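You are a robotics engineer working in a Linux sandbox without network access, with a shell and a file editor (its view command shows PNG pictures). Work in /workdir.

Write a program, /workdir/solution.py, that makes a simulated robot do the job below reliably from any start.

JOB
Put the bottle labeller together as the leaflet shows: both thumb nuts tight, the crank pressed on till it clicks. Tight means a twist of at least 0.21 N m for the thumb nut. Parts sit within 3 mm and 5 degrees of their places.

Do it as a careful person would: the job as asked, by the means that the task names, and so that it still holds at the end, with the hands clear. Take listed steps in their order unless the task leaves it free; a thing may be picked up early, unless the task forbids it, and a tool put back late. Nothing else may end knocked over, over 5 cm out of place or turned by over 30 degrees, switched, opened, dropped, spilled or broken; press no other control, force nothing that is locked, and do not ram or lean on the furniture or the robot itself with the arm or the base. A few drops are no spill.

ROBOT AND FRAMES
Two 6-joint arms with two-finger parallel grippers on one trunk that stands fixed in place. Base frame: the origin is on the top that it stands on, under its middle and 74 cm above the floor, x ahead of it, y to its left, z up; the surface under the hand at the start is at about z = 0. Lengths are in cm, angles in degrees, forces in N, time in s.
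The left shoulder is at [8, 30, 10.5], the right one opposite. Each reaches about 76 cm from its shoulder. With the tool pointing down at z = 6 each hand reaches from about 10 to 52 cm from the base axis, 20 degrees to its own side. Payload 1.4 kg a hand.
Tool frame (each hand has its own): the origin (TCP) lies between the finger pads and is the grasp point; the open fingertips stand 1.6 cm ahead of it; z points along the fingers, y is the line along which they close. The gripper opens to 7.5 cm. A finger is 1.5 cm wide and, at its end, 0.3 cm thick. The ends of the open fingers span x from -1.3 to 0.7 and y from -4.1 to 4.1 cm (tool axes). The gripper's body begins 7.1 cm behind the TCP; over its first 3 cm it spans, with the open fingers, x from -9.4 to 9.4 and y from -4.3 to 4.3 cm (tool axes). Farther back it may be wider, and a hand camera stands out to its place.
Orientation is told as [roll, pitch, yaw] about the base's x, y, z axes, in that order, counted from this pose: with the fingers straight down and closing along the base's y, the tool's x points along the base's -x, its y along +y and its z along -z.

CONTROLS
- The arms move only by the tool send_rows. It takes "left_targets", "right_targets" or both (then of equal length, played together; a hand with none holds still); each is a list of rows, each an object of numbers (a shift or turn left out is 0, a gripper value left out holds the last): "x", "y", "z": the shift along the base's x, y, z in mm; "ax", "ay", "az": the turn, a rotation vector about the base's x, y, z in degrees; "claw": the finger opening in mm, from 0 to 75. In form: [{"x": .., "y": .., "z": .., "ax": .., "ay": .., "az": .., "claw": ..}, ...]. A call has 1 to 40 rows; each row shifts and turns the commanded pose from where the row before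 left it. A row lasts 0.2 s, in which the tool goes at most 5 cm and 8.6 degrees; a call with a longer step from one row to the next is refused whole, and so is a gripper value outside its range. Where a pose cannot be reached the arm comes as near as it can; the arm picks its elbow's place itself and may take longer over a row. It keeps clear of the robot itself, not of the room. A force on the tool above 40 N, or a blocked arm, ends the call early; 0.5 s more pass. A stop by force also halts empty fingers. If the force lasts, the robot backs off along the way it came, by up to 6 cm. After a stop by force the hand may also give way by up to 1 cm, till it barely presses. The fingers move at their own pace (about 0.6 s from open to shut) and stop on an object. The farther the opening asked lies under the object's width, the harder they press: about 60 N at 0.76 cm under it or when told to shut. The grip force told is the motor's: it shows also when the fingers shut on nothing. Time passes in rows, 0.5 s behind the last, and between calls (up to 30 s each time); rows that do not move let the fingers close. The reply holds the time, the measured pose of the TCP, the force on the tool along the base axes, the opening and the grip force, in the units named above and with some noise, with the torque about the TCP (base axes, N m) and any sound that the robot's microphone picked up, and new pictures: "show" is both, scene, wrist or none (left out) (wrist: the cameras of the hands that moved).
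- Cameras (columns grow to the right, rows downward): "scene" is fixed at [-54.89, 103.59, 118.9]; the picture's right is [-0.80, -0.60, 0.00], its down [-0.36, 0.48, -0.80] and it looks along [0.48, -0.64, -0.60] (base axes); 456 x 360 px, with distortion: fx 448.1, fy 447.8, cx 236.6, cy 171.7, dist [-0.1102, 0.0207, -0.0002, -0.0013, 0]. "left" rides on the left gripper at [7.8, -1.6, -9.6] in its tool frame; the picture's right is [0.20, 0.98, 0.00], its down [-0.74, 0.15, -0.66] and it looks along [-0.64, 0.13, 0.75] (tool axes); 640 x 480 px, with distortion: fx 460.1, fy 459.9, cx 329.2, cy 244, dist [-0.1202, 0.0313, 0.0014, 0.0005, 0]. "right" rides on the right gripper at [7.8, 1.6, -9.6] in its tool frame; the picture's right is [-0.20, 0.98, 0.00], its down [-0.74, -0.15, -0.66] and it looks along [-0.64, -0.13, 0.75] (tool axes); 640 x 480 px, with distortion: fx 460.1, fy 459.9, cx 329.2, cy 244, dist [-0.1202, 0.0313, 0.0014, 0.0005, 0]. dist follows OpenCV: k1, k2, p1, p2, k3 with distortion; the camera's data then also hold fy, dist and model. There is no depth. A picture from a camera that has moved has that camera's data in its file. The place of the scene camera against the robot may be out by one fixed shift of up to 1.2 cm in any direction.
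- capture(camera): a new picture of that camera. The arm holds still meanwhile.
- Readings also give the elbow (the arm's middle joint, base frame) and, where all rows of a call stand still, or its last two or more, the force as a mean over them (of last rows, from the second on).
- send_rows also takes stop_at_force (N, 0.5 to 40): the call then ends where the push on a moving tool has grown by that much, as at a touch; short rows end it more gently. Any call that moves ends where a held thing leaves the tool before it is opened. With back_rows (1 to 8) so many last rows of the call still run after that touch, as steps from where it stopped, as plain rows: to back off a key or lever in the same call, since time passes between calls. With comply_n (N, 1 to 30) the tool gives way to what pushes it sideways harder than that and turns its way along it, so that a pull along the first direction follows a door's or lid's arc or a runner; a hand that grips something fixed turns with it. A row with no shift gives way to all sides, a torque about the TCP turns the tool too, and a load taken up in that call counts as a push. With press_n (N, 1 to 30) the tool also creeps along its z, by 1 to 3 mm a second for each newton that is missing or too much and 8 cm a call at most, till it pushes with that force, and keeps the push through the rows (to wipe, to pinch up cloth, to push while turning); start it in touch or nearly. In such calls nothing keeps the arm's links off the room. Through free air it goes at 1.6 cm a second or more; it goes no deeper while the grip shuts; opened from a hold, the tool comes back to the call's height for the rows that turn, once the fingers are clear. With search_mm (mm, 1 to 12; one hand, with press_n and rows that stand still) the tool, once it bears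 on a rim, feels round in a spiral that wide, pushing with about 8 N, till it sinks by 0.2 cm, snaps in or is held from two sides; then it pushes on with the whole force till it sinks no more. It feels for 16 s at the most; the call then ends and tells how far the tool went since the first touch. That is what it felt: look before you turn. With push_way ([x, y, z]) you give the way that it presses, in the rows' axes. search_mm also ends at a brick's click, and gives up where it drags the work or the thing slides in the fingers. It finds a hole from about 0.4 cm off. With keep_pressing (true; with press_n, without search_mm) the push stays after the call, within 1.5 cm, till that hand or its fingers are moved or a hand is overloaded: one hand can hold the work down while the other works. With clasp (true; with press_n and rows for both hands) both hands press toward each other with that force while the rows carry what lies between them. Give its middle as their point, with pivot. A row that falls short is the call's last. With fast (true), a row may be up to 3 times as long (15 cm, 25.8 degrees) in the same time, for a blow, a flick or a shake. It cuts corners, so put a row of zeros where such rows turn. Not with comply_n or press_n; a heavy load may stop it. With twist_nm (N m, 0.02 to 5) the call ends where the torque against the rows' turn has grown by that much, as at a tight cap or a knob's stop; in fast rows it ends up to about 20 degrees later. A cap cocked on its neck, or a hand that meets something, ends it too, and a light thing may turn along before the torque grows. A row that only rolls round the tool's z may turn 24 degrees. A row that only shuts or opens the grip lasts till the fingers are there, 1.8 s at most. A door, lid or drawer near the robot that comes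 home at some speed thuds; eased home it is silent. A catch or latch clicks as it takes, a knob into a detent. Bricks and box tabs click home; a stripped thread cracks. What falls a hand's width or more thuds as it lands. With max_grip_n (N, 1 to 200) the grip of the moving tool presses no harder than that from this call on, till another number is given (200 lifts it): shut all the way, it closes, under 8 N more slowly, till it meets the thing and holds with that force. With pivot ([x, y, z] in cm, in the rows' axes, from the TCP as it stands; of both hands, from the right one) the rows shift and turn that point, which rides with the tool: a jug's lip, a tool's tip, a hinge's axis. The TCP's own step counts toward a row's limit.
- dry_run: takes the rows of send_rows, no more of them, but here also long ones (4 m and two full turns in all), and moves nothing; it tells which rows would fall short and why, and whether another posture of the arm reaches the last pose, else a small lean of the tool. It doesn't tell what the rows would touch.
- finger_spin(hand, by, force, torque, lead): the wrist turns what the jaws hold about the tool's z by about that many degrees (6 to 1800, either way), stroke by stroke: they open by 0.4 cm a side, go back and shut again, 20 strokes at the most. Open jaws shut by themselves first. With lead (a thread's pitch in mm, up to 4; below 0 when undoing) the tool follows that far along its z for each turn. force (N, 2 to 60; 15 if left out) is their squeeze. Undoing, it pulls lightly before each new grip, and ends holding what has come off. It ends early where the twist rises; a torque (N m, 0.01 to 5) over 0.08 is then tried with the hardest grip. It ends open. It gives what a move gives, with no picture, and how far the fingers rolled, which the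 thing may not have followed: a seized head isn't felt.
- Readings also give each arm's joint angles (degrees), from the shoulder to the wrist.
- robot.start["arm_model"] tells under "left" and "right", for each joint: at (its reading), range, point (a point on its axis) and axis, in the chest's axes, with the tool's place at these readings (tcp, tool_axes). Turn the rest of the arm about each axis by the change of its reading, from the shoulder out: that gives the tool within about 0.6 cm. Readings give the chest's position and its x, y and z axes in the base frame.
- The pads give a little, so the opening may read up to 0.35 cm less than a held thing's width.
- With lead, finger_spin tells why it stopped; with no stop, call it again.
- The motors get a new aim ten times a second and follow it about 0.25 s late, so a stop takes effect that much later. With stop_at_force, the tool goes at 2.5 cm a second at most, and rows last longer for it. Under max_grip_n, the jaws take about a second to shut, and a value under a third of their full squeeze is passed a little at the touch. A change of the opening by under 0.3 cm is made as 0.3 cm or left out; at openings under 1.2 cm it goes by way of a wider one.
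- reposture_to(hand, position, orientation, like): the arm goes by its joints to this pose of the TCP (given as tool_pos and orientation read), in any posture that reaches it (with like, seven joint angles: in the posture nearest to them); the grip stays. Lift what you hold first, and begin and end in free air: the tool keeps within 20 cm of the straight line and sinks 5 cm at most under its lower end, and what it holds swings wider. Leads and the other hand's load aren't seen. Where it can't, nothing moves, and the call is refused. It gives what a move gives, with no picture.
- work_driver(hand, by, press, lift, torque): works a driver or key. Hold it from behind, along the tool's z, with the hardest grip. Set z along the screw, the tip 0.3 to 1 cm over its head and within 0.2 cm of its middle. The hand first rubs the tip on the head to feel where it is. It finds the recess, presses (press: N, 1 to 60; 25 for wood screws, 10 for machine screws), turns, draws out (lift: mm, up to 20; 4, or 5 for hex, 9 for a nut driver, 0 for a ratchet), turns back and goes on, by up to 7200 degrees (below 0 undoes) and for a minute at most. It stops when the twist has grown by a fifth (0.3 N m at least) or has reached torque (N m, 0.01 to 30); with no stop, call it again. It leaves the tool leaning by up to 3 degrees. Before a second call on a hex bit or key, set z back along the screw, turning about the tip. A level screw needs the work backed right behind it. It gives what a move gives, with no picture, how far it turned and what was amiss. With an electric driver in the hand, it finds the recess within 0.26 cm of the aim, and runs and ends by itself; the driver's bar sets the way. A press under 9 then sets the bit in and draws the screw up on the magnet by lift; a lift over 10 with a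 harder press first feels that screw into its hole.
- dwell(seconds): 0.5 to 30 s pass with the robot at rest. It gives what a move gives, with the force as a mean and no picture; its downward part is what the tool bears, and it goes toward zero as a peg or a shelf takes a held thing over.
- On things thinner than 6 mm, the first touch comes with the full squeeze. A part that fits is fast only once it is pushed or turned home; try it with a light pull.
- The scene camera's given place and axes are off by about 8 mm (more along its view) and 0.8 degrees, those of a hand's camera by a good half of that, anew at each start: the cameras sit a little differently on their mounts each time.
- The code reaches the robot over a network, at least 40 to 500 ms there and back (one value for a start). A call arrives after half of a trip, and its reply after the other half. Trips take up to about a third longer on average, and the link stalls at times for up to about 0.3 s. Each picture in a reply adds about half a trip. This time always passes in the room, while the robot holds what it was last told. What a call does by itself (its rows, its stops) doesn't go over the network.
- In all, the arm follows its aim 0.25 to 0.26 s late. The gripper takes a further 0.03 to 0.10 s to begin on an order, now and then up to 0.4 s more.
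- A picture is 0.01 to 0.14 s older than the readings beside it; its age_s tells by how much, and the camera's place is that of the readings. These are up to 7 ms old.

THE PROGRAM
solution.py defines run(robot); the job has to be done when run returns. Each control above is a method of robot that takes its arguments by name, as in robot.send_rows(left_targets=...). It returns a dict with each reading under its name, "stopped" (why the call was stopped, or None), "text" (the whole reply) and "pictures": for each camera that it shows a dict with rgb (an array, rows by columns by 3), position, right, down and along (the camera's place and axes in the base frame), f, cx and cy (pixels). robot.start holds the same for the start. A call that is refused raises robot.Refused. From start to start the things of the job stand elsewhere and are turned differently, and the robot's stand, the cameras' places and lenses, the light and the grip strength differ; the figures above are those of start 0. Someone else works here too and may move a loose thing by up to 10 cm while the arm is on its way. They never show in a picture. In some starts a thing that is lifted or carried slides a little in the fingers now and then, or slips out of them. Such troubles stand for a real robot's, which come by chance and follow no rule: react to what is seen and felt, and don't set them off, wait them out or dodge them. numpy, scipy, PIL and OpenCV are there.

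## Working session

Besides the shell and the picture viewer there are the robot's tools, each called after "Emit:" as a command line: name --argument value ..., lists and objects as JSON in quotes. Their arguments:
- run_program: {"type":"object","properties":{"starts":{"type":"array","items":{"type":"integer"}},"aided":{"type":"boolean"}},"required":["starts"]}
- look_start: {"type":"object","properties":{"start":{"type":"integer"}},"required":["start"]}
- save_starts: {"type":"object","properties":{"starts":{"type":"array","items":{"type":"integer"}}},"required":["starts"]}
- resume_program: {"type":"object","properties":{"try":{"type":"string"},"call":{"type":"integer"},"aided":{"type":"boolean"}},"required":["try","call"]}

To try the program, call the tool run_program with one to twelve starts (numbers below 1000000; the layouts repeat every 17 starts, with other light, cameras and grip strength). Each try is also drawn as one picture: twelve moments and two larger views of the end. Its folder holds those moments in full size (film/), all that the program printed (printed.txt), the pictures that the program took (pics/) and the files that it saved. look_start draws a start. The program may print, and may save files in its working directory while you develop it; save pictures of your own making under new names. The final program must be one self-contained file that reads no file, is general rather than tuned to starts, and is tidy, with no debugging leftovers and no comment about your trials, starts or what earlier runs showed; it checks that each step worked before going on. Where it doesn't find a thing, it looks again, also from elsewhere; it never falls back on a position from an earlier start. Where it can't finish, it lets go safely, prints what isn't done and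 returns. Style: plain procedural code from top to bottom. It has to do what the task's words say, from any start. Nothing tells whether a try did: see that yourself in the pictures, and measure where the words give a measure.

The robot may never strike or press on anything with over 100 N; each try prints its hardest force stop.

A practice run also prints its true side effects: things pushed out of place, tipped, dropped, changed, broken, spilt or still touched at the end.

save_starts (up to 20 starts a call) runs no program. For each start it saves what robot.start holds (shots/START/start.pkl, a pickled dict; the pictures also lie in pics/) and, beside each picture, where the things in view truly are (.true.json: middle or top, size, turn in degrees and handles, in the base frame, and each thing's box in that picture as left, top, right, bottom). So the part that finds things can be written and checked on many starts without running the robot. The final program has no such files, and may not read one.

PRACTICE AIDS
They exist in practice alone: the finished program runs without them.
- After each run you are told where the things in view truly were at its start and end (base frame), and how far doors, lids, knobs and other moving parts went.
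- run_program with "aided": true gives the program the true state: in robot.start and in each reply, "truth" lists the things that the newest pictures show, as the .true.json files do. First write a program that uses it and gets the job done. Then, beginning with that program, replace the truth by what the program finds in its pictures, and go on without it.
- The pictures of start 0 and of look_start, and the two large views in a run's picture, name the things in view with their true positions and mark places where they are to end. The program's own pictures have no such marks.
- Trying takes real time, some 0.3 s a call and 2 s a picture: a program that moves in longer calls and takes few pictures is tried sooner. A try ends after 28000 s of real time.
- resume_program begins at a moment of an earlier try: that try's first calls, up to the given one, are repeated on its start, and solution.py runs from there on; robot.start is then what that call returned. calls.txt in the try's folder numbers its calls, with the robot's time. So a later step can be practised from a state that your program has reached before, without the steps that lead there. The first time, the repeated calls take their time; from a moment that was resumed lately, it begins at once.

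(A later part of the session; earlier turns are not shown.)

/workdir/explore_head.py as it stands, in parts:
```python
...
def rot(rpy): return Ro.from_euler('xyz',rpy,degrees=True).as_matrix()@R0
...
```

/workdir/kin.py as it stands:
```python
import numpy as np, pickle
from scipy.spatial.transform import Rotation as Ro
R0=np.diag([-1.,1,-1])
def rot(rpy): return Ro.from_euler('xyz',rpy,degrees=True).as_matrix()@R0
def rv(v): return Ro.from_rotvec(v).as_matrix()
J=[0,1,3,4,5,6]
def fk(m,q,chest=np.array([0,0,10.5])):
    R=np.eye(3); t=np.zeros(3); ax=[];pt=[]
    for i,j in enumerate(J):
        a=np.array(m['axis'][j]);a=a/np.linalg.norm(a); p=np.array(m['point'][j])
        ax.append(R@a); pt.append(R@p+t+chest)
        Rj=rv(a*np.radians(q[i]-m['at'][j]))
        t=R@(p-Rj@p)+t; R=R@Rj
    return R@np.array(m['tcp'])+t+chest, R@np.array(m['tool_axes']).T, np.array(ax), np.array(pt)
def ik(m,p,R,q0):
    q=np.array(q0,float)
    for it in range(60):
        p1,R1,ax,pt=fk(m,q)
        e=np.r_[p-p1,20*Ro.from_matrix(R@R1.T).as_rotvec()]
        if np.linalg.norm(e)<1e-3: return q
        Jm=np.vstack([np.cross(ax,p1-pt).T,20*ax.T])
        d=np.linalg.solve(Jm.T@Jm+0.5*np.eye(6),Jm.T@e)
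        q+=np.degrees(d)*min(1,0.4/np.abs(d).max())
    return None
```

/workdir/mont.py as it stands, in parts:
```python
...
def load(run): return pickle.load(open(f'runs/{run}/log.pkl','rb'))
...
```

View /workdir/pics/m.png

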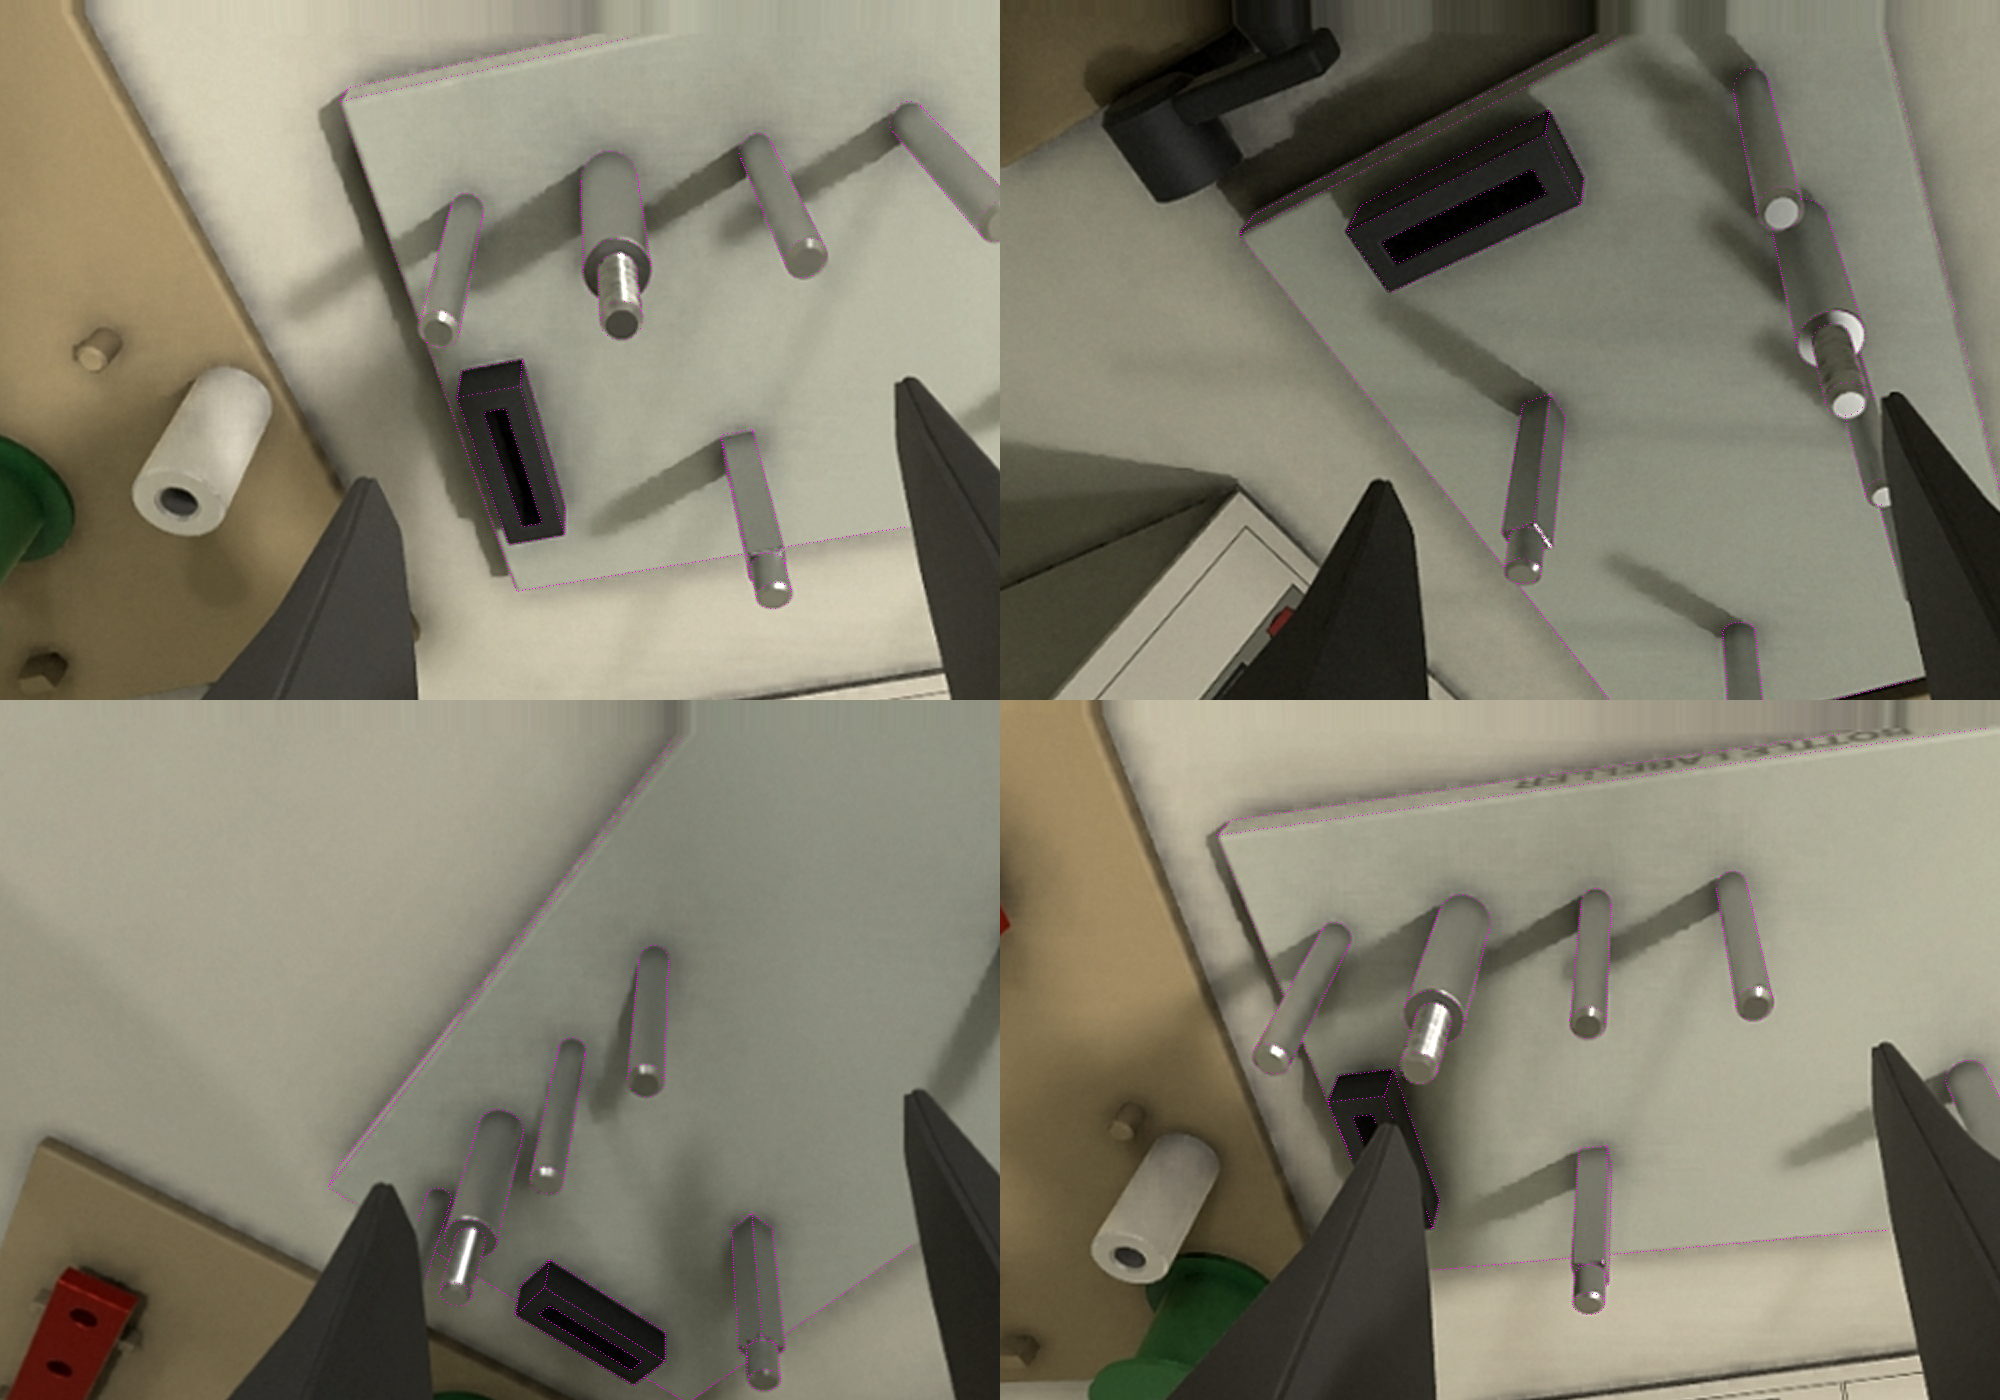

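```bash
cd /workdir; cat > t5.py <<'E'
from vis1 import *; from mont import *; from kin import *
import pickle
np.set_printoptions(linewidth=200,suppress=True,precision=2)
p,items=pickle.load(open('ba.pkl','rb'))
Ls={}
for it in items:
    if it['s']<0.5: continue
    run=it['run']
    if run not in Ls: Ls[run]=load(run); print(run)
    L=Ls[run]; m=L[0]['arm_model']['right']; v=it['v']; r=L[it['i']]
    Rc=it['R'].T@v['R']; tc=it['R'].T@(v['t']-it['t'])*0.997+it['t0']-(0,0,0.07)
    Rt=Rc@v['mount'][0].T; pt=tc-Rt@v['mount'][1]
    qr=ik(m,np.array(r['right_tool_pos']),rot(r['right_orientation']),v['q']); qt=ik(m,pt,Rt,v['q'])
    qc=ik(m,np.array(r['cmd'][0]),rot(r['cmd'][1]),v['q']) if 'cmd' in r else qr
    if run in('005_start0','005_start15'): print(it['i'],np.round(qr),'true-read',qt-qr,'cmd-read',qc-qr,'dp',pt-r['right_tool_pos'])
E
python3 t5.py
```

```text
005_start0
2 [16.  4. 94. 81. 90. 16.] true-read [-0.42 -0.87  1.6  -1.66 -1.44 -1.46] cmd-read [0. 0. 0. 0. 0. 0.] dp [-0.04  0.12 -0.33]
3 [ 37.   3. 101.  78. 109. -16.] true-read [ 0.08 -0.44  1.52 -1.62 -1.19 -0.79] cmd-read [ 0.11 -0.32 -0.04 -0.28  0.39 -0.36] dp [-0.16  0.25 -0.63]
4 [31.  0. 97. 83. 90. -5.] true-read [ 0.38 -0.88  1.87 -1.98 -0.94 -1.01] cmd-read [ 0.02 -0.18 -0.57  0.16 -0.15  0.32] dp [-0.12  0.33 -0.51]
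5 [19.  3. 94. 85. 84. -5.] true-read [-0.14 -0.95  1.77 -1.87 -1.23 -1.47] cmd-read [-0.08  0.16 -0.42  0.3  -0.3  -0.08] dp [-0.    0.2  -0.41]
6 [ 29.   7.  94.  79.  90. -54.] true-read [ 0.14 -0.6   1.41 -1.42 -0.83 -0.87] cmd-read [ 0.06  0.13  0.76 -0.59  0.4  -0.44] dp [-0.08  0.27 -0.4 ]
7 [30.  7. 91. 76. 92. 93.] true-read [-0.24 -1.37  2.36 -2.11 -1.11 -1.43] cmd-read [ 0.08 -0.62 -0.02  0.36  0.15  0.25] dp [-0.29  0.06 -0.25]
8 [21.  1. 96. 83. 90. 63.] true-read [-0.1  -1.15  1.97 -1.94 -1.17 -1.29] cmd-read [-0.18 -0.6   0.2   0.4  -0.22 -0.58] dp [-0.18  0.2  -0.31]
9 [ 26. -17. 116.  70.  95. -49.] true-read [ 0.65 -0.96  1.55 -1.28 -0.76 -0.73] cmd-read [-0.18 -0.54  0.13  0.1  -0.42 -0.61] dp [-0.19  0.37 -0.42]
10 [ 18.   4.  98.  78.  90. -56.] true-read [ 0.25 -0.69  1.29 -1.3  -0.89 -0.99] cmd-read [-0.15  0.4  -0.55  0.15 -0.36 -0.25] dp [-0.04  0.33 -0.33]
11 [ 32. -16. 114.  64.  87.  52.] true-read [-0.4  -0.53  1.26 -1.3  -1.11 -1.53] cmd-read [-0.04 -0.13 -0.17  0.2   0.28 -0.11] dp [-0.08  0.03 -0.29]
12 [31. 14. 84. 82. 90. 53.] true-read [ 0.08 -0.79  2.   -2.09 -0.87 -1.02] cmd-read [-0.26  0.33 -0.41  0.25  0.12  0.04] dp [-0.13  0.21 -0.43]
13 [ 15. -27. 125.  62.  81.  37.] true-read [-0.75  0.46 -0.21 -0.   -1.71 -2.09] cmd-read [-0.56 -0.76  0.33  0.15 -0.38 -0.85] dp [0.01 0.09 0.06]
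14 [24.  6. 92. 82. 90. 38.] true-read [-0.26 -0.66  1.51 -1.61 -1.1  -1.2 ] cmd-read [ 0.07  0.46 -0.74  0.73  0.41  0.07] dp [-0.04  0.12 -0.33]
15 [  7.  -3. 104.  79.  75.   1.] true-read [-0.4  -0.81  1.6  -1.71 -1.34 -1.74] cmd-read [-0.07  0.09  0.14 -0.15 -0.2  -0.28] dp [ 0.04  0.1  -0.37]
16 [26.  5. 93. 82. 90. 23.] true-read [-0.12 -0.62  1.59 -1.73 -1.08 -1.14] cmd-read [-0.13  0.64 -0.51  0.21  0.29 -0.04] dp [-0.04  0.18 -0.42]
17 [ 27.  -5. 106.  74. 104. -78.] true-read [ 0.69 -0.53  1.21 -0.99 -0.78 -0.63] cmd-read [-0.39 -0.6   0.78 -0.83  0.22 -0.86] dp [-0.19  0.47 -0.41]
18 [33.  9. 91. 81. 90. 62.] true-read [-0.08 -0.89  2.12 -2.19 -0.82 -0.95] cmd-read [-0.1  -0.24 -0.13 -0.07 -0.23 -0.2 ] dp [-0.11  0.12 -0.46]
19 [ 42.   5.  98.  79. 104.  18.] true-read [ 0.08 -0.06  1.13 -1.32 -1.18 -0.74] cmd-read [-0.17 -0.6   0.1   0.05  0.2  -0.78] dp [-0.16  0.29 -0.53]
20 [ 30.   2.  99.  80.  90. -68.] true-read [ 0.64 -0.44  1.12 -1.19 -0.61 -0.73] cmd-read [-0.53 -0.24 -0.71  0.35 -0.4  -0.83] dp [-0.12  0.45 -0.35]
21 [ 31.  10.  91.  83.  99. -50.] true-read [ 0.24 -0.42  1.33 -1.52 -0.94 -0.67] cmd-read [-0.21  1.11 -1.53  0.62  0.23  0.01] dp [-0.06  0.36 -0.51]
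22 [ 18.   4.  94.  82.  90. -39.] true-read [ 0.06 -1.03  1.91 -1.85 -1.24 -1.34] cmd-read [-0.55 -0.49 -0.07  0.02 -0.3  -0.35] dp [-0.06  0.3  -0.47]
23 [ 30.   1.  99.  79.  92. -55.] true-read [ 0.12 -0.14  0.96 -1.04 -0.99 -0.93] cmd-read [-0.28 -0.01 -0.44  0.23  0.24 -0.89] dp [-0.05  0.32 -0.43]
24 [ 19.   2.  98.  81.  91. -46.] true-read [-0.08 -0.94  1.75 -1.82 -1.32 -1.49] cmd-read [-0.36  0.4  -1.66  0.78 -0.51 -0.06] dp [ 0.    0.29 -0.47]
25 [ 27.  -0. 101.  79.  88.  -8.] true-read [-0.24 -0.86  1.77 -1.82 -1.16 -1.31] cmd-read [ 0.41 -0.36 -0.22 -0.21 -0.2   0.21] dp [-0.04  0.14 -0.47]
26 [ 32.   1.  96.  83.  90. -45.] true-read [ 0.34 -0.82  1.75 -1.8  -0.88 -0.74] cmd-read [-0.36  0.76 -1.68  0.92  0.14 -1.06] dp [-0.11  0.36 -0.49]
27 [ 17. -23. 122.  58.  80.  89.] true-read [-0.37 -1.51  1.96 -1.59 -1.03 -1.53] cmd-read [-0.3   0.16 -0.   -0.54  0.28 -0.28] dp [-0.34  0.01 -0.23]
28 [ 22.  -1. 100.  81.  90.  32.] true-read [-0.32 -1.04  1.84 -1.9  -1.23 -1.23] cmd-read [-0.22  0.49 -0.93  0.39  0.5  -0.82] dp [-0.08  0.13 -0.38]
005_start9
005_start5
005_start15
2 [16.  5. 94. 81. 90. 15.] true-read [ 0.44 -1.15  1.65 -1.81  0.81 -0.35] cmd-read [0. 0. 0. 0. 0. 0.] dp [ 0.04 -0.06 -0.28]
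3 [ 37.   3. 101.  78. 109. -16.] true-read [ 0.75 -0.75  1.35 -1.44  0.72 -0.04] cmd-read [ 0.04 -0.41  0.11 -0.13  0.44 -0.32] dp [-0.01  0.13 -0.24]
4 [31.  1. 97. 82. 90. -5.] true-read [ 1.08 -1.15  1.84 -2.01  1.16 -0.1 ] cmd-read [-0.42 -0.54 -0.38  0.54 -0.33  0.18] dp [ 0.01  0.11 -0.39]
5 [19.  2. 94. 84. 84. -5.] true-read [ 0.85 -1.4   2.03 -2.16  1.04 -0.21] cmd-read [-0.32  0.57 -0.79  0.57 -0.37 -0.22] dp [ 0.    0.03 -0.4 ]
6 [ 29.   7.  95.  79.  90. -54.] true-read [ 0.77 -0.35  0.81 -0.94  1.04 -0.05] cmd-read [ 0.08  0.22 -0.13  0.02  0.16 -0.32] dp [ 0.05  0.11 -0.14]
7 [30.  7. 91. 76. 92. 93.] true-read [ 0.86 -1.05  1.68 -1.55  1.61 -0.08] cmd-read [ 0.11 -0.89  0.32  0.19  0.25  0.17] dp [-0.12 -0.03 -0.27]
8 [22.  1. 95. 83. 90. 62.] true-read [ 1.   -1.09  1.57 -1.67  1.39 -0.02] cmd-read [-0.67 -0.6   0.64  0.1  -0.27 -0.57] dp [-0.05  0.02 -0.33]
9 [ 26. -17. 115.  71.  94. -49.] true-read [ 1.17 -0.9   1.31 -1.05  1.01 -0.01] cmd-read [-0.39 -0.54  0.36 -0.15 -0.29 -0.65] dp [-0.09  0.11 -0.2 ]
10 [ 18.   4.  98.  78.  90. -57.] true-read [ 0.85 -0.76  1.04 -1.06  0.92 -0.21] cmd-read [-0.14  0.45 -0.66  0.66 -0.41 -0.14] dp [ 0.01  0.13 -0.07]
11 [ 32. -15. 113.  64.  87.  52.] true-read [ 0.64 -0.71  1.21 -1.27  1.5  -0.27] cmd-read [ 0.   -0.55  0.07 -0.13  0.36  0.16] dp [ 0.09 -0.15 -0.35]
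12 [31. 14. 84. 82. 90. 53.] true-read [ 1.11 -0.85  1.68 -1.87  1.63  0.07] cmd-read [-0.34  0.26 -0.62  0.79  0.08  0.16] dp [-0.04  0.13 -0.4 ]
13 [ 14. -27. 124.  63.  81.  36.] true-read [ 0.32  0.23 -0.26  0.03  0.8  -0.73] cmd-read [-0.09 -0.84  0.7  -0.41 -0.38 -0.18] dp [ 0.1  -0.14 -0.03]
14 [24.  6. 92. 82. 90. 38.] true-read [ 0.77 -0.83  1.48 -1.68  1.34  0.  ] cmd-read [ 0.15  0.46 -0.61  0.47  0.25  0.25] dp [ 0.06 -0.01 -0.37]
15 [  7.  -3. 104.  78.  75.   1.] true-read [ 0.41 -0.84  1.35 -1.58  0.85 -0.58] cmd-read [-0.25 -0.28 -0.17  0.58 -0.3  -0.57] dp [ 0.05 -0.12 -0.4 ]
16 [27.  5. 94. 81. 90. 23.] true-read [ 0.74 -0.77  1.36 -1.61  1.19 -0.09] cmd-read [-0.51  0.52 -1.32  1.29  0.12 -0.41] dp [ 0.08  0.01 -0.33]
17 [ 27.  -5. 106.  73. 104. -78.] true-read [ 1.34 -0.45  0.81 -0.54  1.09  0.17] cmd-read [-0.45 -0.53  0.51 -0.52  0.44 -0.63] dp [-0.12  0.3  -0.02]
18 [33.  8. 91. 81. 90. 62.] true-read [ 0.89 -0.91  1.84 -2.    1.78  0.21] cmd-read [-0.01 -0.11 -0.5   0.16 -0.24  0.19] dp [ 0.05 -0.04 -0.5 ]
19 [ 42.   5.  98.  80. 104.  18.] true-read [ 0.92 -0.37  1.15 -1.42  1.17  0.15] cmd-read [-0.24 -0.45 -0.05 -0.04  0.13 -0.65] dp [ 0.07  0.15 -0.33]
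20 [ 30.   2.  99.  80.  90. -67.] true-read [ 1.15 -0.37  0.75 -0.86  1.17  0.03] cmd-read [-0.74 -0.13 -1.21  1.05 -0.42 -1.04] dp [ 0.01  0.23 -0.09]
21 [ 31.  11.  90.  83.  99. -49.] true-read [ 0.92 -0.4   0.9  -1.22  0.98  0.  ] cmd-read [-0.48  0.54 -0.99  0.66  0.32 -0.26] dp [ 0.1   0.26 -0.14]
22 [ 18.   4.  95.  82.  90. -39.] true-read [ 0.7  -1.13  1.68 -1.66  0.64 -0.44] cmd-read [-0.71 -0.07 -0.42  0.19 -0.11 -0.11] dp [-0.01  0.1  -0.25]
23 [ 30.   2.  98.  79.  92. -55.] true-read [ 0.6  -0.28  0.8  -0.9   0.81 -0.24] cmd-read [-0.05 -0.38 -0.1   0.02  0.42 -0.67] dp [ 0.08  0.07 -0.18]
24 [ 19.   2.  97.  81.  90. -46.] true-read [ 0.46 -1.18  1.7  -1.73  0.4  -0.75] cmd-read [-0.61  0.18 -0.7   0.6  -0.21 -0.41] dp [ 0.03  0.06 -0.25]
25 [ 28.  -0. 100.  79.  88.  -7.] true-read [ 0.66 -1.2   1.82 -1.87  1.09 -0.27] cmd-read [-0.12 -0.44  0.02 -0.16 -0.18 -0.12] dp [ 0.03 -0.07 -0.36]
26 [ 31.   2.  95.  83.  90. -45.] true-read [ 0.89 -0.79  1.38 -1.47  1.11  0.03] cmd-read [-0.26  0.51 -0.79  0.49  0.07 -0.96] dp [ 0.04  0.1  -0.23]
27 [ 18. -23. 122.  58.  81.  89.] true-read [ 0.82 -1.35  1.56 -1.25  1.75 -0.12] cmd-read [-0.65 -0.08 -0.23 -0.01 -0.08 -0.62] dp [-0.16 -0.17 -0.36]
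28 [ 22.  -1. 101.  80.  90.  32.] true-read [ 0.63 -1.17  1.56 -1.73  1.1  -0.13] cmd-read [-0.04  0.68 -1.15  0.62  0.26 -0.84] dp [ 0.03 -0.07 -0.31]
```

```bash
cd /workdir; cat > t6.py <<'E'
from vis1 import *; from mont import *; from kin import *
import pickle
np.set_printoptions(linewidth=200,suppress=True,precision=2)
p,items=pickle.load(open('ba.pkl','rb'))
Ls={}; D=[]
for it in items:
    run=it['run']
    if run not in Ls: Ls[run]=load(run)
    L=Ls[run]; m=L[0]['arm_model']['right']; v=it['v']; r=L[it['i']]
    if it['s']<0.5 or 'cmd' not in r: continue
    Rc=it['R'].T@v['R']; tc=it['R'].T@(v['t']-it['t'])*0.997+it['t0']-(0,0,0.07)
    Rt=Rc@v['mount'][0].T; pt=tc-Rt@v['mount'][1]
    pr=np.array(r['right_tool_pos']);Rr=rot(r['right_orientation'])
    qr=ik(m,pr,Rr,v['q']); qc=ik(m,np.array(r['cmd'][0]),rot(r['cmd'][1]),v['q']); qp=np.array(L[it['i']-1]['right_joint angles'])[J]
    _,_,ax,pts=fk(m,qr); Jm=np.vstack([np.cross(ax,pr-pts).T,ax.T])*np.pi/180
    g=np.array([0,0,-1.]); hand=pr+Rr@np.array([-3,0,-12.])
    tau=lambda j,c,ms: ms*np.cross(c-pts[j],g)@ax[j]*0.098
    T=np.array([sum(tau(j,c,ms) for c,ms,k in((hand,1.0,5),(pts[3],.6,2),((pts[2]+pts[3])/2,.6,2),((pts[1]+pts[2])/2,1.4,1)) if j<=k) for j in range(6)])
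    D.append(dict(run=run,e=np.r_[pt-pr,Ro.from_matrix(Rt@Rr.T).as_rotvec()],J=Jm,R=Rr,lag=qc-qr,dq=qr-qp,T=T,q=qr))
runs=list(Ls); Wt=np.r_[[1/0.05]*3,[1/np.radians(.15)]*3]
def go(name,shared,per):
    A=[];b=[]
    for d in D:
        S=np.hstack([np.zeros((6,0))]+[f(d) for f in shared]); Pp=np.hstack([f(d) for f in per])
        A.append(np.hstack([S]+[Pp*(d['run']==r) for r in runs])*Wt[:,None]); b.append(d['e']*Wt)
    A=np.vstack(A);b=np.concatenate(b); x=np.linalg.solve(A.T@A+np.eye(A.shape[1])*.5,A.T@b)
    r=((b-A@x).reshape(-1,6)/Wt); r[:,3:]*=57.3
    print(name,'rms',r.std(0),'max',np.abs(r).max(0)); print('   shared',x[:S.shape[1]]); print(x[S.shape[1]:].reshape(4,-1))
off=lambda d:d['J']
mt=lambda d:np.vstack([d['R'],np.zeros((3,3))])*.1
mr=lambda d:np.vstack([np.zeros((3,3)),d['R']])*np.radians(.3)
flex=lambda d:d['J']*d['T']
bl=lambda d:d['J']*np.tanh(d['dq']/1)
lag=lambda d:d['J']*d['lag']
sg=lambda d:d['J']*np.tanh(d['T']/0.1)
go('off',[],[off])
go('off+m',[],[off,mt,mr])
go('flex',[flex],[off,mt,mr])
go('flex bl',[flex,bl],[off,mt,mr])
go('flex lag',[flex,lag],[off,mt,mr])
go('flex bl lag sg',[flex,bl,lag,sg],[off,mt,mr])
go('per',[bl,lag,sg],[off,mt,mr,flex])
print(np.array([d['T'] for d in D[:26]]).T)
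print('lag',np.mean([np.abs(d['lag']) for d in D],0),np.mean([d['lag']*np.sign(d['dq']) for d in D],0))
E
python3 t6.py
```

```text
off rms [0.09 0.13 0.15 0.28 0.33 0.18] max [0.27 0.42 0.66 1.01 1.15 0.33]
   shared []
[[ 0.02 -0.7   1.51 -1.59 -1.04 -1.14]
 [ 0.45 -2.06  2.64 -2.87 -1.51 -0.97]
 [-0.71  2.39 -1.13  1.88  0.37 -2.8 ]
 [ 0.81 -0.76  1.32 -1.44  1.11 -0.15]]
off+m rms [0.07 0.09 0.15 0.24 0.29 0.18] max [0.21 0.29 0.66 1.05 1.14 0.35]
   shared []
[[ 0.05 -0.89  2.14 -2.05 -0.94 -1.02 -1.07  0.09 -1.92 -0.51  0.2  -0.33]
 [ 0.36 -2.05  3.37 -3.4  -1.54 -0.95 -0.96  0.37 -3.18  0.18 -0.95 -0.37]
 [-0.69  2.2  -1.42  2.33  0.38 -2.58 -1.15 -0.58  2.12 -0.1   0.15 -0.64]
 [ 0.86 -0.7   1.74 -1.7   1.28 -0.08 -0.92  0.3  -2.1  -0.72 -1.21 -0.09]]
flex rms [0.07 0.09 0.14 0.25 0.26 0.17] max [0.24 0.28 0.56 0.97 1.   0.32]
   shared [ 0.    0.04 -0.57  1.42  1.33  0.93]
[[ 0.07 -1.12  4.3  -1.59 -0.88 -1.   -0.61  0.18  0.31 -0.71  0.91 -0.34]
 [ 0.38 -2.27  5.55 -2.96 -1.49 -0.94 -0.48  0.44 -1.09  0.02 -0.25 -0.38]
 [-0.68  1.98  0.82  2.72  0.41 -2.56 -0.67 -0.5   4.   -0.27  0.86 -0.65]
 [ 0.88 -0.93  3.92 -1.25  1.33 -0.06 -0.46  0.38  0.11 -0.92 -0.5  -0.1 ]]
flex bl rms [0.07 0.09 0.14 0.26 0.26 0.13] max [0.25 0.27 0.56 0.97 1.01 0.36]
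   shared [ 0.    0.03 -0.55  1.18  1.32 -0.1  -0.09 -0.05 -0.05 -0.06 -0.01  0.  ]
[[ 0.08 -1.12  4.42 -1.81 -0.89 -1.   -0.56  0.16 -0.63 -0.67  0.87 -0.34]
 [ 0.39 -2.27  5.65 -3.17 -1.5  -0.94 -0.42  0.4  -1.98  0.07 -0.28 -0.37]
 [-0.68  1.98  0.88  2.56  0.4  -2.57 -0.69 -0.52  3.32 -0.23  0.85 -0.65]
 [ 0.89 -0.92  4.03 -1.47  1.33 -0.06 -0.41  0.37 -0.83 -0.87 -0.54 -0.1 ]]
flex lag rms [0.08 0.08 0.14 0.25 0.26 0.15] max [0.3  0.27 0.56 1.01 0.92 0.29]
   shared [ 0.    0.04 -0.56  1.32  1.41  0.75 -0.27 -0.09 -0.05 -0.12  0.06 -0.06]
[[ 0.03 -1.15  4.28 -1.64 -0.88 -1.01 -0.48  0.14  0.06 -0.69  0.96 -0.34]
 [ 0.32 -2.3   5.53 -3.02 -1.49 -0.95 -0.31  0.37 -1.34  0.03 -0.2  -0.37]
 [-0.74  1.96  0.77  2.7   0.42 -2.57 -0.45 -0.58  3.8  -0.27  0.93 -0.64]
 [ 0.81 -0.96  3.89 -1.27  1.34 -0.07 -0.33  0.35 -0.1  -0.93 -0.45 -0.1 ]]
flex bl lag sg rms [0.07 0.08 0.14 0.26 0.26 0.13] max [0.27 0.27 0.58 0.97 0.93 0.31]
   shared [ 0.    0.01 -0.85  1.02  2.04  0.01 -0.06 -0.01 -0.04 -0.04 -0.03  0.01 -0.18 -0.09 -0.03 -0.07  0.11 -0.04  0.   -0.37  4.15  0.08 -0.15  0.03]
[[ 0.06 -0.63  1.72 -1.83 -0.88 -1.   -0.58  0.09 -0.92 -0.67  0.8  -0.32]
 [ 0.35 -1.78  2.95 -3.19 -1.49 -0.95 -0.4   0.36 -2.28  0.05 -0.36 -0.37]
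 [-0.72  2.48 -1.85  2.56  0.42 -2.56 -0.62 -0.58  3.07 -0.25  0.78 -0.64]
 [ 0.85 -0.44  1.33 -1.48  1.34 -0.06 -0.43  0.3  -1.12 -0.9  -0.62 -0.09]]
per rms [0.07 0.08 0.09 0.28 0.27 0.13] max [0.21 0.25 0.32 1.19 0.99 0.28]
   shared [-0.06 -0.01 -0.03 -0.04 -0.05  0.01 -0.19 -0.09 -0.05 -0.06  0.14 -0.04  0.   -0.31  3.35  0.09 -0.09  0.04]
[[ 0.06 -0.98  2.04 -1.79 -0.88 -1.   -0.69  0.08 -0.79 -0.66  0.73 -0.32  0.    0.07 -0.75  0.93  1.44  0.19]
 [ 0.39 -2.63  6.02 -2.99 -1.44 -0.92  0.    0.29 -1.05 -0.06  0.39 -0.34  0.    0.16 -1.39  1.77  3.05 -0.19]
 [-0.74  3.9  -6.12  2.29  0.39 -2.58 -1.09 -0.55  1.46  0.01 -0.31 -0.65  0.   -0.26  0.3  -0.74 -0.07  0.16]
 [ 0.84 -0.6   1.4  -1.47  1.33 -0.06 -0.54  0.31 -1.12 -0.89 -0.73 -0.09  0.    0.03 -0.69  0.85  1.38 -0.16]]
[[ 0.    0.    0.    0.    0.    0.    0.    0.    0.    0.    0.    0.    0.    0.    0.    0.    0.    0.    0.    0.    0.    0.    0.    0.    0.    0.  ]
 [ 4.87  4.57  4.84  5.48  5.67  4.73  2.66  5.14  2.93  6.43  1.55  5.31  4.11  5.15  4.1   5.73  5.15  4.85  5.83  5.09  4.82  4.81  4.51  4.73  2.22  4.42]
 [ 4.52  4.52  4.49  4.61  4.81  4.6   4.81  4.62  4.95  4.59  4.97  4.57  4.56  4.55  4.77  4.61  4.53  4.62  4.52  4.56  4.63  4.58  4.57  4.57  5.13  4.56]
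 [-0.18 -0.15 -0.17 -0.07  0.14 -0.06  0.13 -0.08  0.28 -0.08  0.3  -0.1  -0.13 -0.12  0.08 -0.07 -0.16 -0.06 -0.17 -0.12 -0.06 -0.1  -0.12 -0.1   0.45 -0.12]
 [-0.18 -0.01  0.03 -0.11  0.12  0.12 -0.14 -0.12  0.12  0.11  0.14  0.09  0.12  0.06 -0.24  0.12 -0.07 -0.13 -0.18 -0.09 -0.13 -0.1  -0.   -0.1   0.19  0.07]
 [ 0.04  0.   -0.01  0.   -0.02  0.    0.03  0.   -0.04 -0.   -0.05 -0.   -0.03 -0.    0.02  0.    0.03 -0.    0.01 -0.    0.   -0.   -0.   -0.   -0.05 -0.  ]]
lag [0.29 0.41 0.54 0.37 0.31 0.43] [0.07 0.35 0.32 0.27 0.26 0.29]
```

```bash
cd /workdir; cat >> t6.py <<'E'
print('-----')
import builtins
def go2(name,shared,per,show=False):
    A=[];b=[]
    for d in D:
        S=np.hstack([np.zeros((6,0))]+[f(d) for f in shared]); Pp=np.hstack([f(d) for f in per])
        A.append(np.hstack([S]+[Pp*(d['run']==r) for r in runs])*Wt[:,None]); b.append(d['e']*Wt)
    A=np.vstack(A);b=np.concatenate(b); x=np.linalg.solve(A.T@A+np.eye(A.shape[1])*.5,A.T@b)
    r=((b-A@x).reshape(-1,6)/Wt); r[:,3:]*=57.3
    print(name,'rms',r.std(0),'max',np.abs(r).max(0)); print('   shared',x[:S.shape[1]]); print(x[S.shape[1]:].reshape(4,-1))
    if show:
        for d,e in zip(D,r):
            if d['run'] in(runs[0],runs[3]): print(np.round(d['q']),e,np.sign(d['dq']))
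lin=lambda d:d['J']*(d['q']-[25,0,95,80,90,0])/57.3
base=lambda d:np.vstack([np.eye(3),np.zeros((3,3))])*.1
def baser(d):
    return np.vstack([np.cross(np.eye(3),d['p']-[34.5,-15,0]).T,np.eye(3)])*np.radians(.5)
for d in D: d['p']=fk(m,d['q'])[0]
go2('lin',[flex,bl],[off,mt,mr,lin])
go2('base',[flex,bl],[off,mt,mr,base,baser])
go2('both',[flex,bl,lin],[off,mt,mr,base,baser],True)
E
python3 t6.py | sed -n '/-----/,$p'
```

```text
-----
lin rms [0.08 0.07 0.08 0.26 0.24 0.15] max [0.28 0.21 0.24 1.03 0.86 0.4 ]
   shared [ 0.    0.01 -0.13  0.91  1.75  1.51 -0.11 -0.01  0.02 -0.03 -0.01 -0.01]
[[ 0.07 -1.06  2.74 -2.04 -0.87 -1.   -0.41  0.25 -1.12 -0.8   1.16 -0.36  0.45 -0.25 -1.39 -1.18  0.36  0.09]
 [ 0.38 -2.31  3.71 -3.09 -1.42 -0.93 -0.33  0.66 -0.68 -0.23  0.34 -0.43  0.99 -0.19 -2.34 -2.55 -0.46  0.12]
 [-0.69  2.26 -0.64  2.07  0.4  -2.55 -0.45 -0.55  0.79 -0.08  0.59 -0.64 -1.17 -1.74  0.18  1.34  0.62  0.06]
 [ 0.88 -0.85  2.29 -1.66  1.34 -0.06 -0.24  0.46 -1.2  -1.   -0.28 -0.12  0.35 -0.35 -1.19 -1.06  0.38  0.1 ]]
base rms [0.06 0.05 0.07 0.2  0.22 0.1 ] max [0.18 0.21 0.23 0.74 0.78 0.26]
   shared [ 0.   -0.05 -0.36  1.    1.56 -2.4  -0.13  0.   -0.01 -0.04 -0.05 -0.01]
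[[-0.55  1.55  0.7  -0.04 -1.55 -1.42 -0.56  0.05  0.81 -0.66  1.1  -0.44 -1.59 -1.08  0.01 -0.06 -2.92  0.33]
 [-0.28  1.14  0.69 -1.23 -2.21 -1.58 -0.7   0.14  1.46  0.14  0.13 -0.51 -6.67 -3.54 -0.41 -0.35 -2.46 -0.06]
 [-0.8   0.69  2.21  2.28  0.1  -1.45 -0.63 -0.38  1.28 -0.32  0.52 -0.35  8.38  3.17  0.19 -0.59 -0.6   2.68]
 [ 0.31  1.47  0.72  0.16  0.75 -0.42 -0.35  0.3   0.16 -0.87 -0.34 -0.2  -0.52 -0.35  0.19  0.1  -2.82  0.34]]
both rms [0.06 0.05 0.07 0.2  0.21 0.09] max [0.15 0.2  0.2  0.71 0.74 0.33]
   shared [ 0.    0.19 -0.38  0.63  0.59 -1.56 -0.12  0.03  0.03 -0.02 -0.02 -0.03 -0.28 -2.11 -0.68 -0.92 -0.91  0.08]
[[-0.55  0.59  0.75  0.12 -1.52 -1.46 -0.84  0.06  0.25 -0.75  0.84 -0.45 -0.86 -0.66 -0.14  0.15 -3.32  0.24]
 [-0.25  0.18  0.73 -1.05 -2.14 -1.58 -0.96  0.2   0.89  0.05 -0.14 -0.52 -5.86 -3.09 -0.59 -0.09 -2.84 -0.12]
 [-0.73 -0.36  2.38  2.31  0.19 -1.42 -0.91 -0.36  0.6  -0.4   0.22 -0.35  8.86  3.5   0.01 -0.32 -0.74  2.55]
 [ 0.32  0.52  0.76  0.34  0.79 -0.47 -0.64  0.31 -0.4  -0.95 -0.6  -0.21  0.23  0.09 -0.    0.33 -3.23  0.23]]
[ 37.   3. 101.  78. 109. -16.] [ 0.03 -0.05 -0.05  0.11 -0.13  0.03] [ 1. -1.  1. -1.  1. -1.]
[31.  0. 97. 83. 90. -5.] [-0.04 -0.01 -0.06  0.09 -0.14  0.11] [-1. -1. -1.  1. -1.  1.]
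[19.  3. 94. 85. 84. -5.] [-0.01 -0.04  0.02  0.13 -0.09  0.02] [-1.  1. -1.  1. -1.  1.]
[ 29.   7.  94.  79.  90. -54.] [ 0.01 -0.02  0.06  0.02  0.03 -0.05] [ 1.  1. -1. -1.  1. -1.]
[30.  7. 91. 76. 92. 93.] [-0.03 -0.    0.01  0.12 -0.02  0.17] [ 1. -1. -1. -1.  1.  1.]
[21.  1. 96. 83. 90. 63.] [-0.03  0.02  0.   -0.1   0.02  0.02] [-1. -1.  1.  1. -1. -1.]
[ 26. -17. 116.  70.  95. -49.] [-0.12  0.03 -0.07  0.08 -0.33  0.15] [ 1. -1.  1. -1.  1. -1.]
[ 18.   4.  98.  78.  90. -56.] [-0.05 -0.03  0.09 -0.17  0.03 -0.12] [-1.  1. -1.  1. -1. -1.]
[ 32. -16. 114.  64.  87.  52.] [ 0.1  -0.04 -0.03  0.21  0.06  0.02] [ 1. -1.  1. -1. -1.  1.]
[31. 14. 84. 82. 90. 53.] [ 0.04  0.08 -0.05 -0.21  0.04 -0.03] [-1.  1. -1.  1.  1.  1.]
[ 15. -27. 125.  62.  81.  37.] [0.13 0.01 0.19 0.07 0.7  0.14] [-1. -1.  1. -1. -1. -1.]
[24.  6. 92. 82. 90. 38.] [ 0.02  0.01  0.03 -0.21  0.19 -0.09] [ 1.  1. -1.  1.  1.  1.]
[  7.  -3. 104.  79.  75.   1.] [-0.04  0.02 -0.05  0.02 -0.07 -0.01] [-1. -1.  1. -1. -1. -1.]
[26.  5. 93. 82. 90. 23.] [ 0.01  0.03 -0.02 -0.15  0.13 -0.03] [ 1.  1. -1.  1.  1.  1.]
[ 27.  -5. 106.  74. 104. -78.] [-0.01  0.1   0.07 -0.14 -0.06  0.16] [ 1. -1.  1. -1.  1. -1.]
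[33.  9. 91. 81. 90. 62.] [-0.01  0.03 -0.08 -0.15  0.02 -0.08] [ 1.  1. -1.  1. -1.  1.]
[ 42.   5.  98.  79. 104.  18.] [ 0.03  0.03 -0.01 -0.08  0.24 -0.04] [ 1. -1.  1. -1.  1. -1.]
[ 30.   2.  99.  80.  90. -68.] [ 0.03  0.01  0.1  -0.15  0.13  0.07] [-1. -1.  1.  1. -1. -1.]
[ 31.  10.  91.  83.  99. -50.] [ 0.07  0.01  0.06 -0.08 -0.05 -0.17] [ 1.  1. -1.  1.  1.  1.]
[ 18.   4.  94.  82.  90. -39.] [-0.02 -0.01 -0.03  0.15 -0.15  0.02] [-1. -1.  1. -1. -1.  1.]
[ 30.   1.  99.  79.  92. -55.] [ 0.06 -0.    0.03 -0.03  0.42 -0.02] [ 1. -1.  1. -1.  1. -1.]
[ 19.   2.  98.  81.  91. -46.] [-0.   -0.07 -0.04  0.27 -0.11  0.03] [-1.  1. -1.  1. -1.  1.]
[ 27.  -0. 101.  79.  88.  -8.] [-0.02 -0.07 -0.05  0.24 -0.07 -0.02] [ 1. -1.  1. -1. -1.  1.]
[ 32.   1.  96.  83.  90. -45.] [-0.02  0.01  0.    0.19 -0.12  0.04] [ 1.  1. -1.  1.  1. -1.]
[ 17. -23. 122.  58.  80.  89.] [-0.05 -0.05 -0.11  0.06 -0.46 -0.13] [-1. -1.  1. -1. -1.  1.]
[ 22.  -1. 100.  81.  90.  32.] [-0.08 -0.02 -0.02 -0.02 -0.1  -0.06] [ 1.  1. -1.  1.  1. -1.]
[ 37.   3. 101.  78. 109. -16.] [-0.01 -0.08 -0.01  0.2  -0.02 -0.04] [ 1. -1.  1. -1.  1. -1.]
[31.  1. 97. 82. 90. -5.] [-0.03 -0.03 -0.07  0.15 -0.17  0.08] [-1. -1. -1.  1. -1.  1.]
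[19.  2. 94. 84. 84. -5.] [-0.05  0.   -0.05  0.07 -0.33 -0.03] [-1.  1. -1.  1. -1.  1.]
[ 29.   7.  95.  79.  90. -54.] [ 0.04  0.02  0.06 -0.11  0.16 -0.05] [ 1.  1.  1. -1.  1. -1.]
[30.  7. 91. 76. 92. 93.] [-0.01  0.01  0.02  0.08  0.05  0.1 ] [ 1.  1. -1. -1.  1.  1.]
[22.  1. 95. 83. 90. 62.] [-0.02  0.03  0.03 -0.06  0.05  0.03] [-1. -1.  1.  1. -1. -1.]
[ 26. -17. 115.  71.  94. -49.] [-0.11  0.04 -0.09  0.05 -0.19  0.14] [ 1. -1.  1. -1.  1. -1.]
[ 18.   4.  98.  78.  90. -57.] [-0.05 -0.02  0.09 -0.14 -0.03 -0.1 ] [-1.  1. -1.  1. -1. -1.]
[ 32. -15. 113.  64.  87.  52.] [ 0.09 -0.05 -0.03  0.18  0.05  0.02] [ 1. -1.  1. -1. -1.  1.]
[31. 14. 84. 82. 90. 53.] [ 0.01  0.1  -0.03 -0.17  0.05  0.1 ] [-1.  1. -1.  1.  1.  1.]
[ 14. -27. 124.  63.  81.  36.] [ 0.12 -0.    0.2   0.04  0.74  0.14] [-1. -1.  1. -1. -1. -1.]
[24.  6. 92. 82. 90. 38.] [ 0.02  0.04 -0.01 -0.19  0.14 -0.07] [ 1.  1. -1.  1.  1.  1.]
[  7.  -3. 104.  78.  75.   1.] [ 0.    0.   -0.05 -0.01  0.06 -0.05] [-1. -1.  1. -1. -1. -1.]
[27.  5. 94. 81. 90. 23.] [ 0.01  0.03  0.02 -0.07  0.15 -0.03] [ 1.  1. -1.  1.  1.  1.]
[ 27.  -5. 106.  73. 104. -78.] [-0.05  0.1   0.06 -0.27 -0.06  0.18] [ 1. -1.  1. -1.  1. -1.]
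[33.  8. 91. 81. 90. 62.] [ 0.01 -0.   -0.09 -0.16 -0.01 -0.08] [ 1.  1. -1.  1. -1.  1.]
[ 42.   5.  98.  80. 104.  18.] [ 0.06  0.   -0.01 -0.08  0.14 -0.01] [ 1. -1.  1. -1.  1. -1.]
[ 30.   2.  99.  80.  90. -67.] [ 0.03  0.03  0.08 -0.12  0.11  0.01] [-1. -1.  1.  1. -1. -1.]
[ 31.  11.  90.  83.  99. -49.] [ 0.1   0.05  0.07 -0.14 -0.05 -0.  ] [ 1.  1. -1.  1.  1.  1.]
[ 18.   4.  95.  82.  90. -39.] [-0.03 -0.01 -0.03  0.18 -0.14 -0.06] [-1. -1.  1. -1. -1.  1.]
[ 30.   2.  98.  79.  92. -55.] [ 0.07 -0.03  0.01  0.03  0.35 -0.03] [ 1. -1.  1. -1.  1. -1.]
[ 19.   2.  97.  81.  90. -46.] [-0.03 -0.07 -0.06  0.46 -0.14  0.01] [-1.  1. -1.  1. -1.  1.]
[ 28.  -0. 100.  79.  88.  -7.] [-0.04 -0.06 -0.06  0.16 -0.2   0.04] [ 1. -1.  1. -1. -1.  1.]
[ 31.   2.  95.  83.  90. -45.] [ 0.01 -0.02  0.03  0.04 -0.1   0.01] [ 1.  1. -1.  1.  1. -1.]
[ 18. -23. 122.  58.  81.  89.] [-0.04 -0.06 -0.09  0.08 -0.41 -0.15] [-1. -1.  1. -1. -1.  1.]
[ 22.  -1. 101.  80.  90.  32.] [-0.08 -0.02  0.03  0.04 -0.07 -0.04] [ 1.  1. -1.  1.  1. -1.]
```

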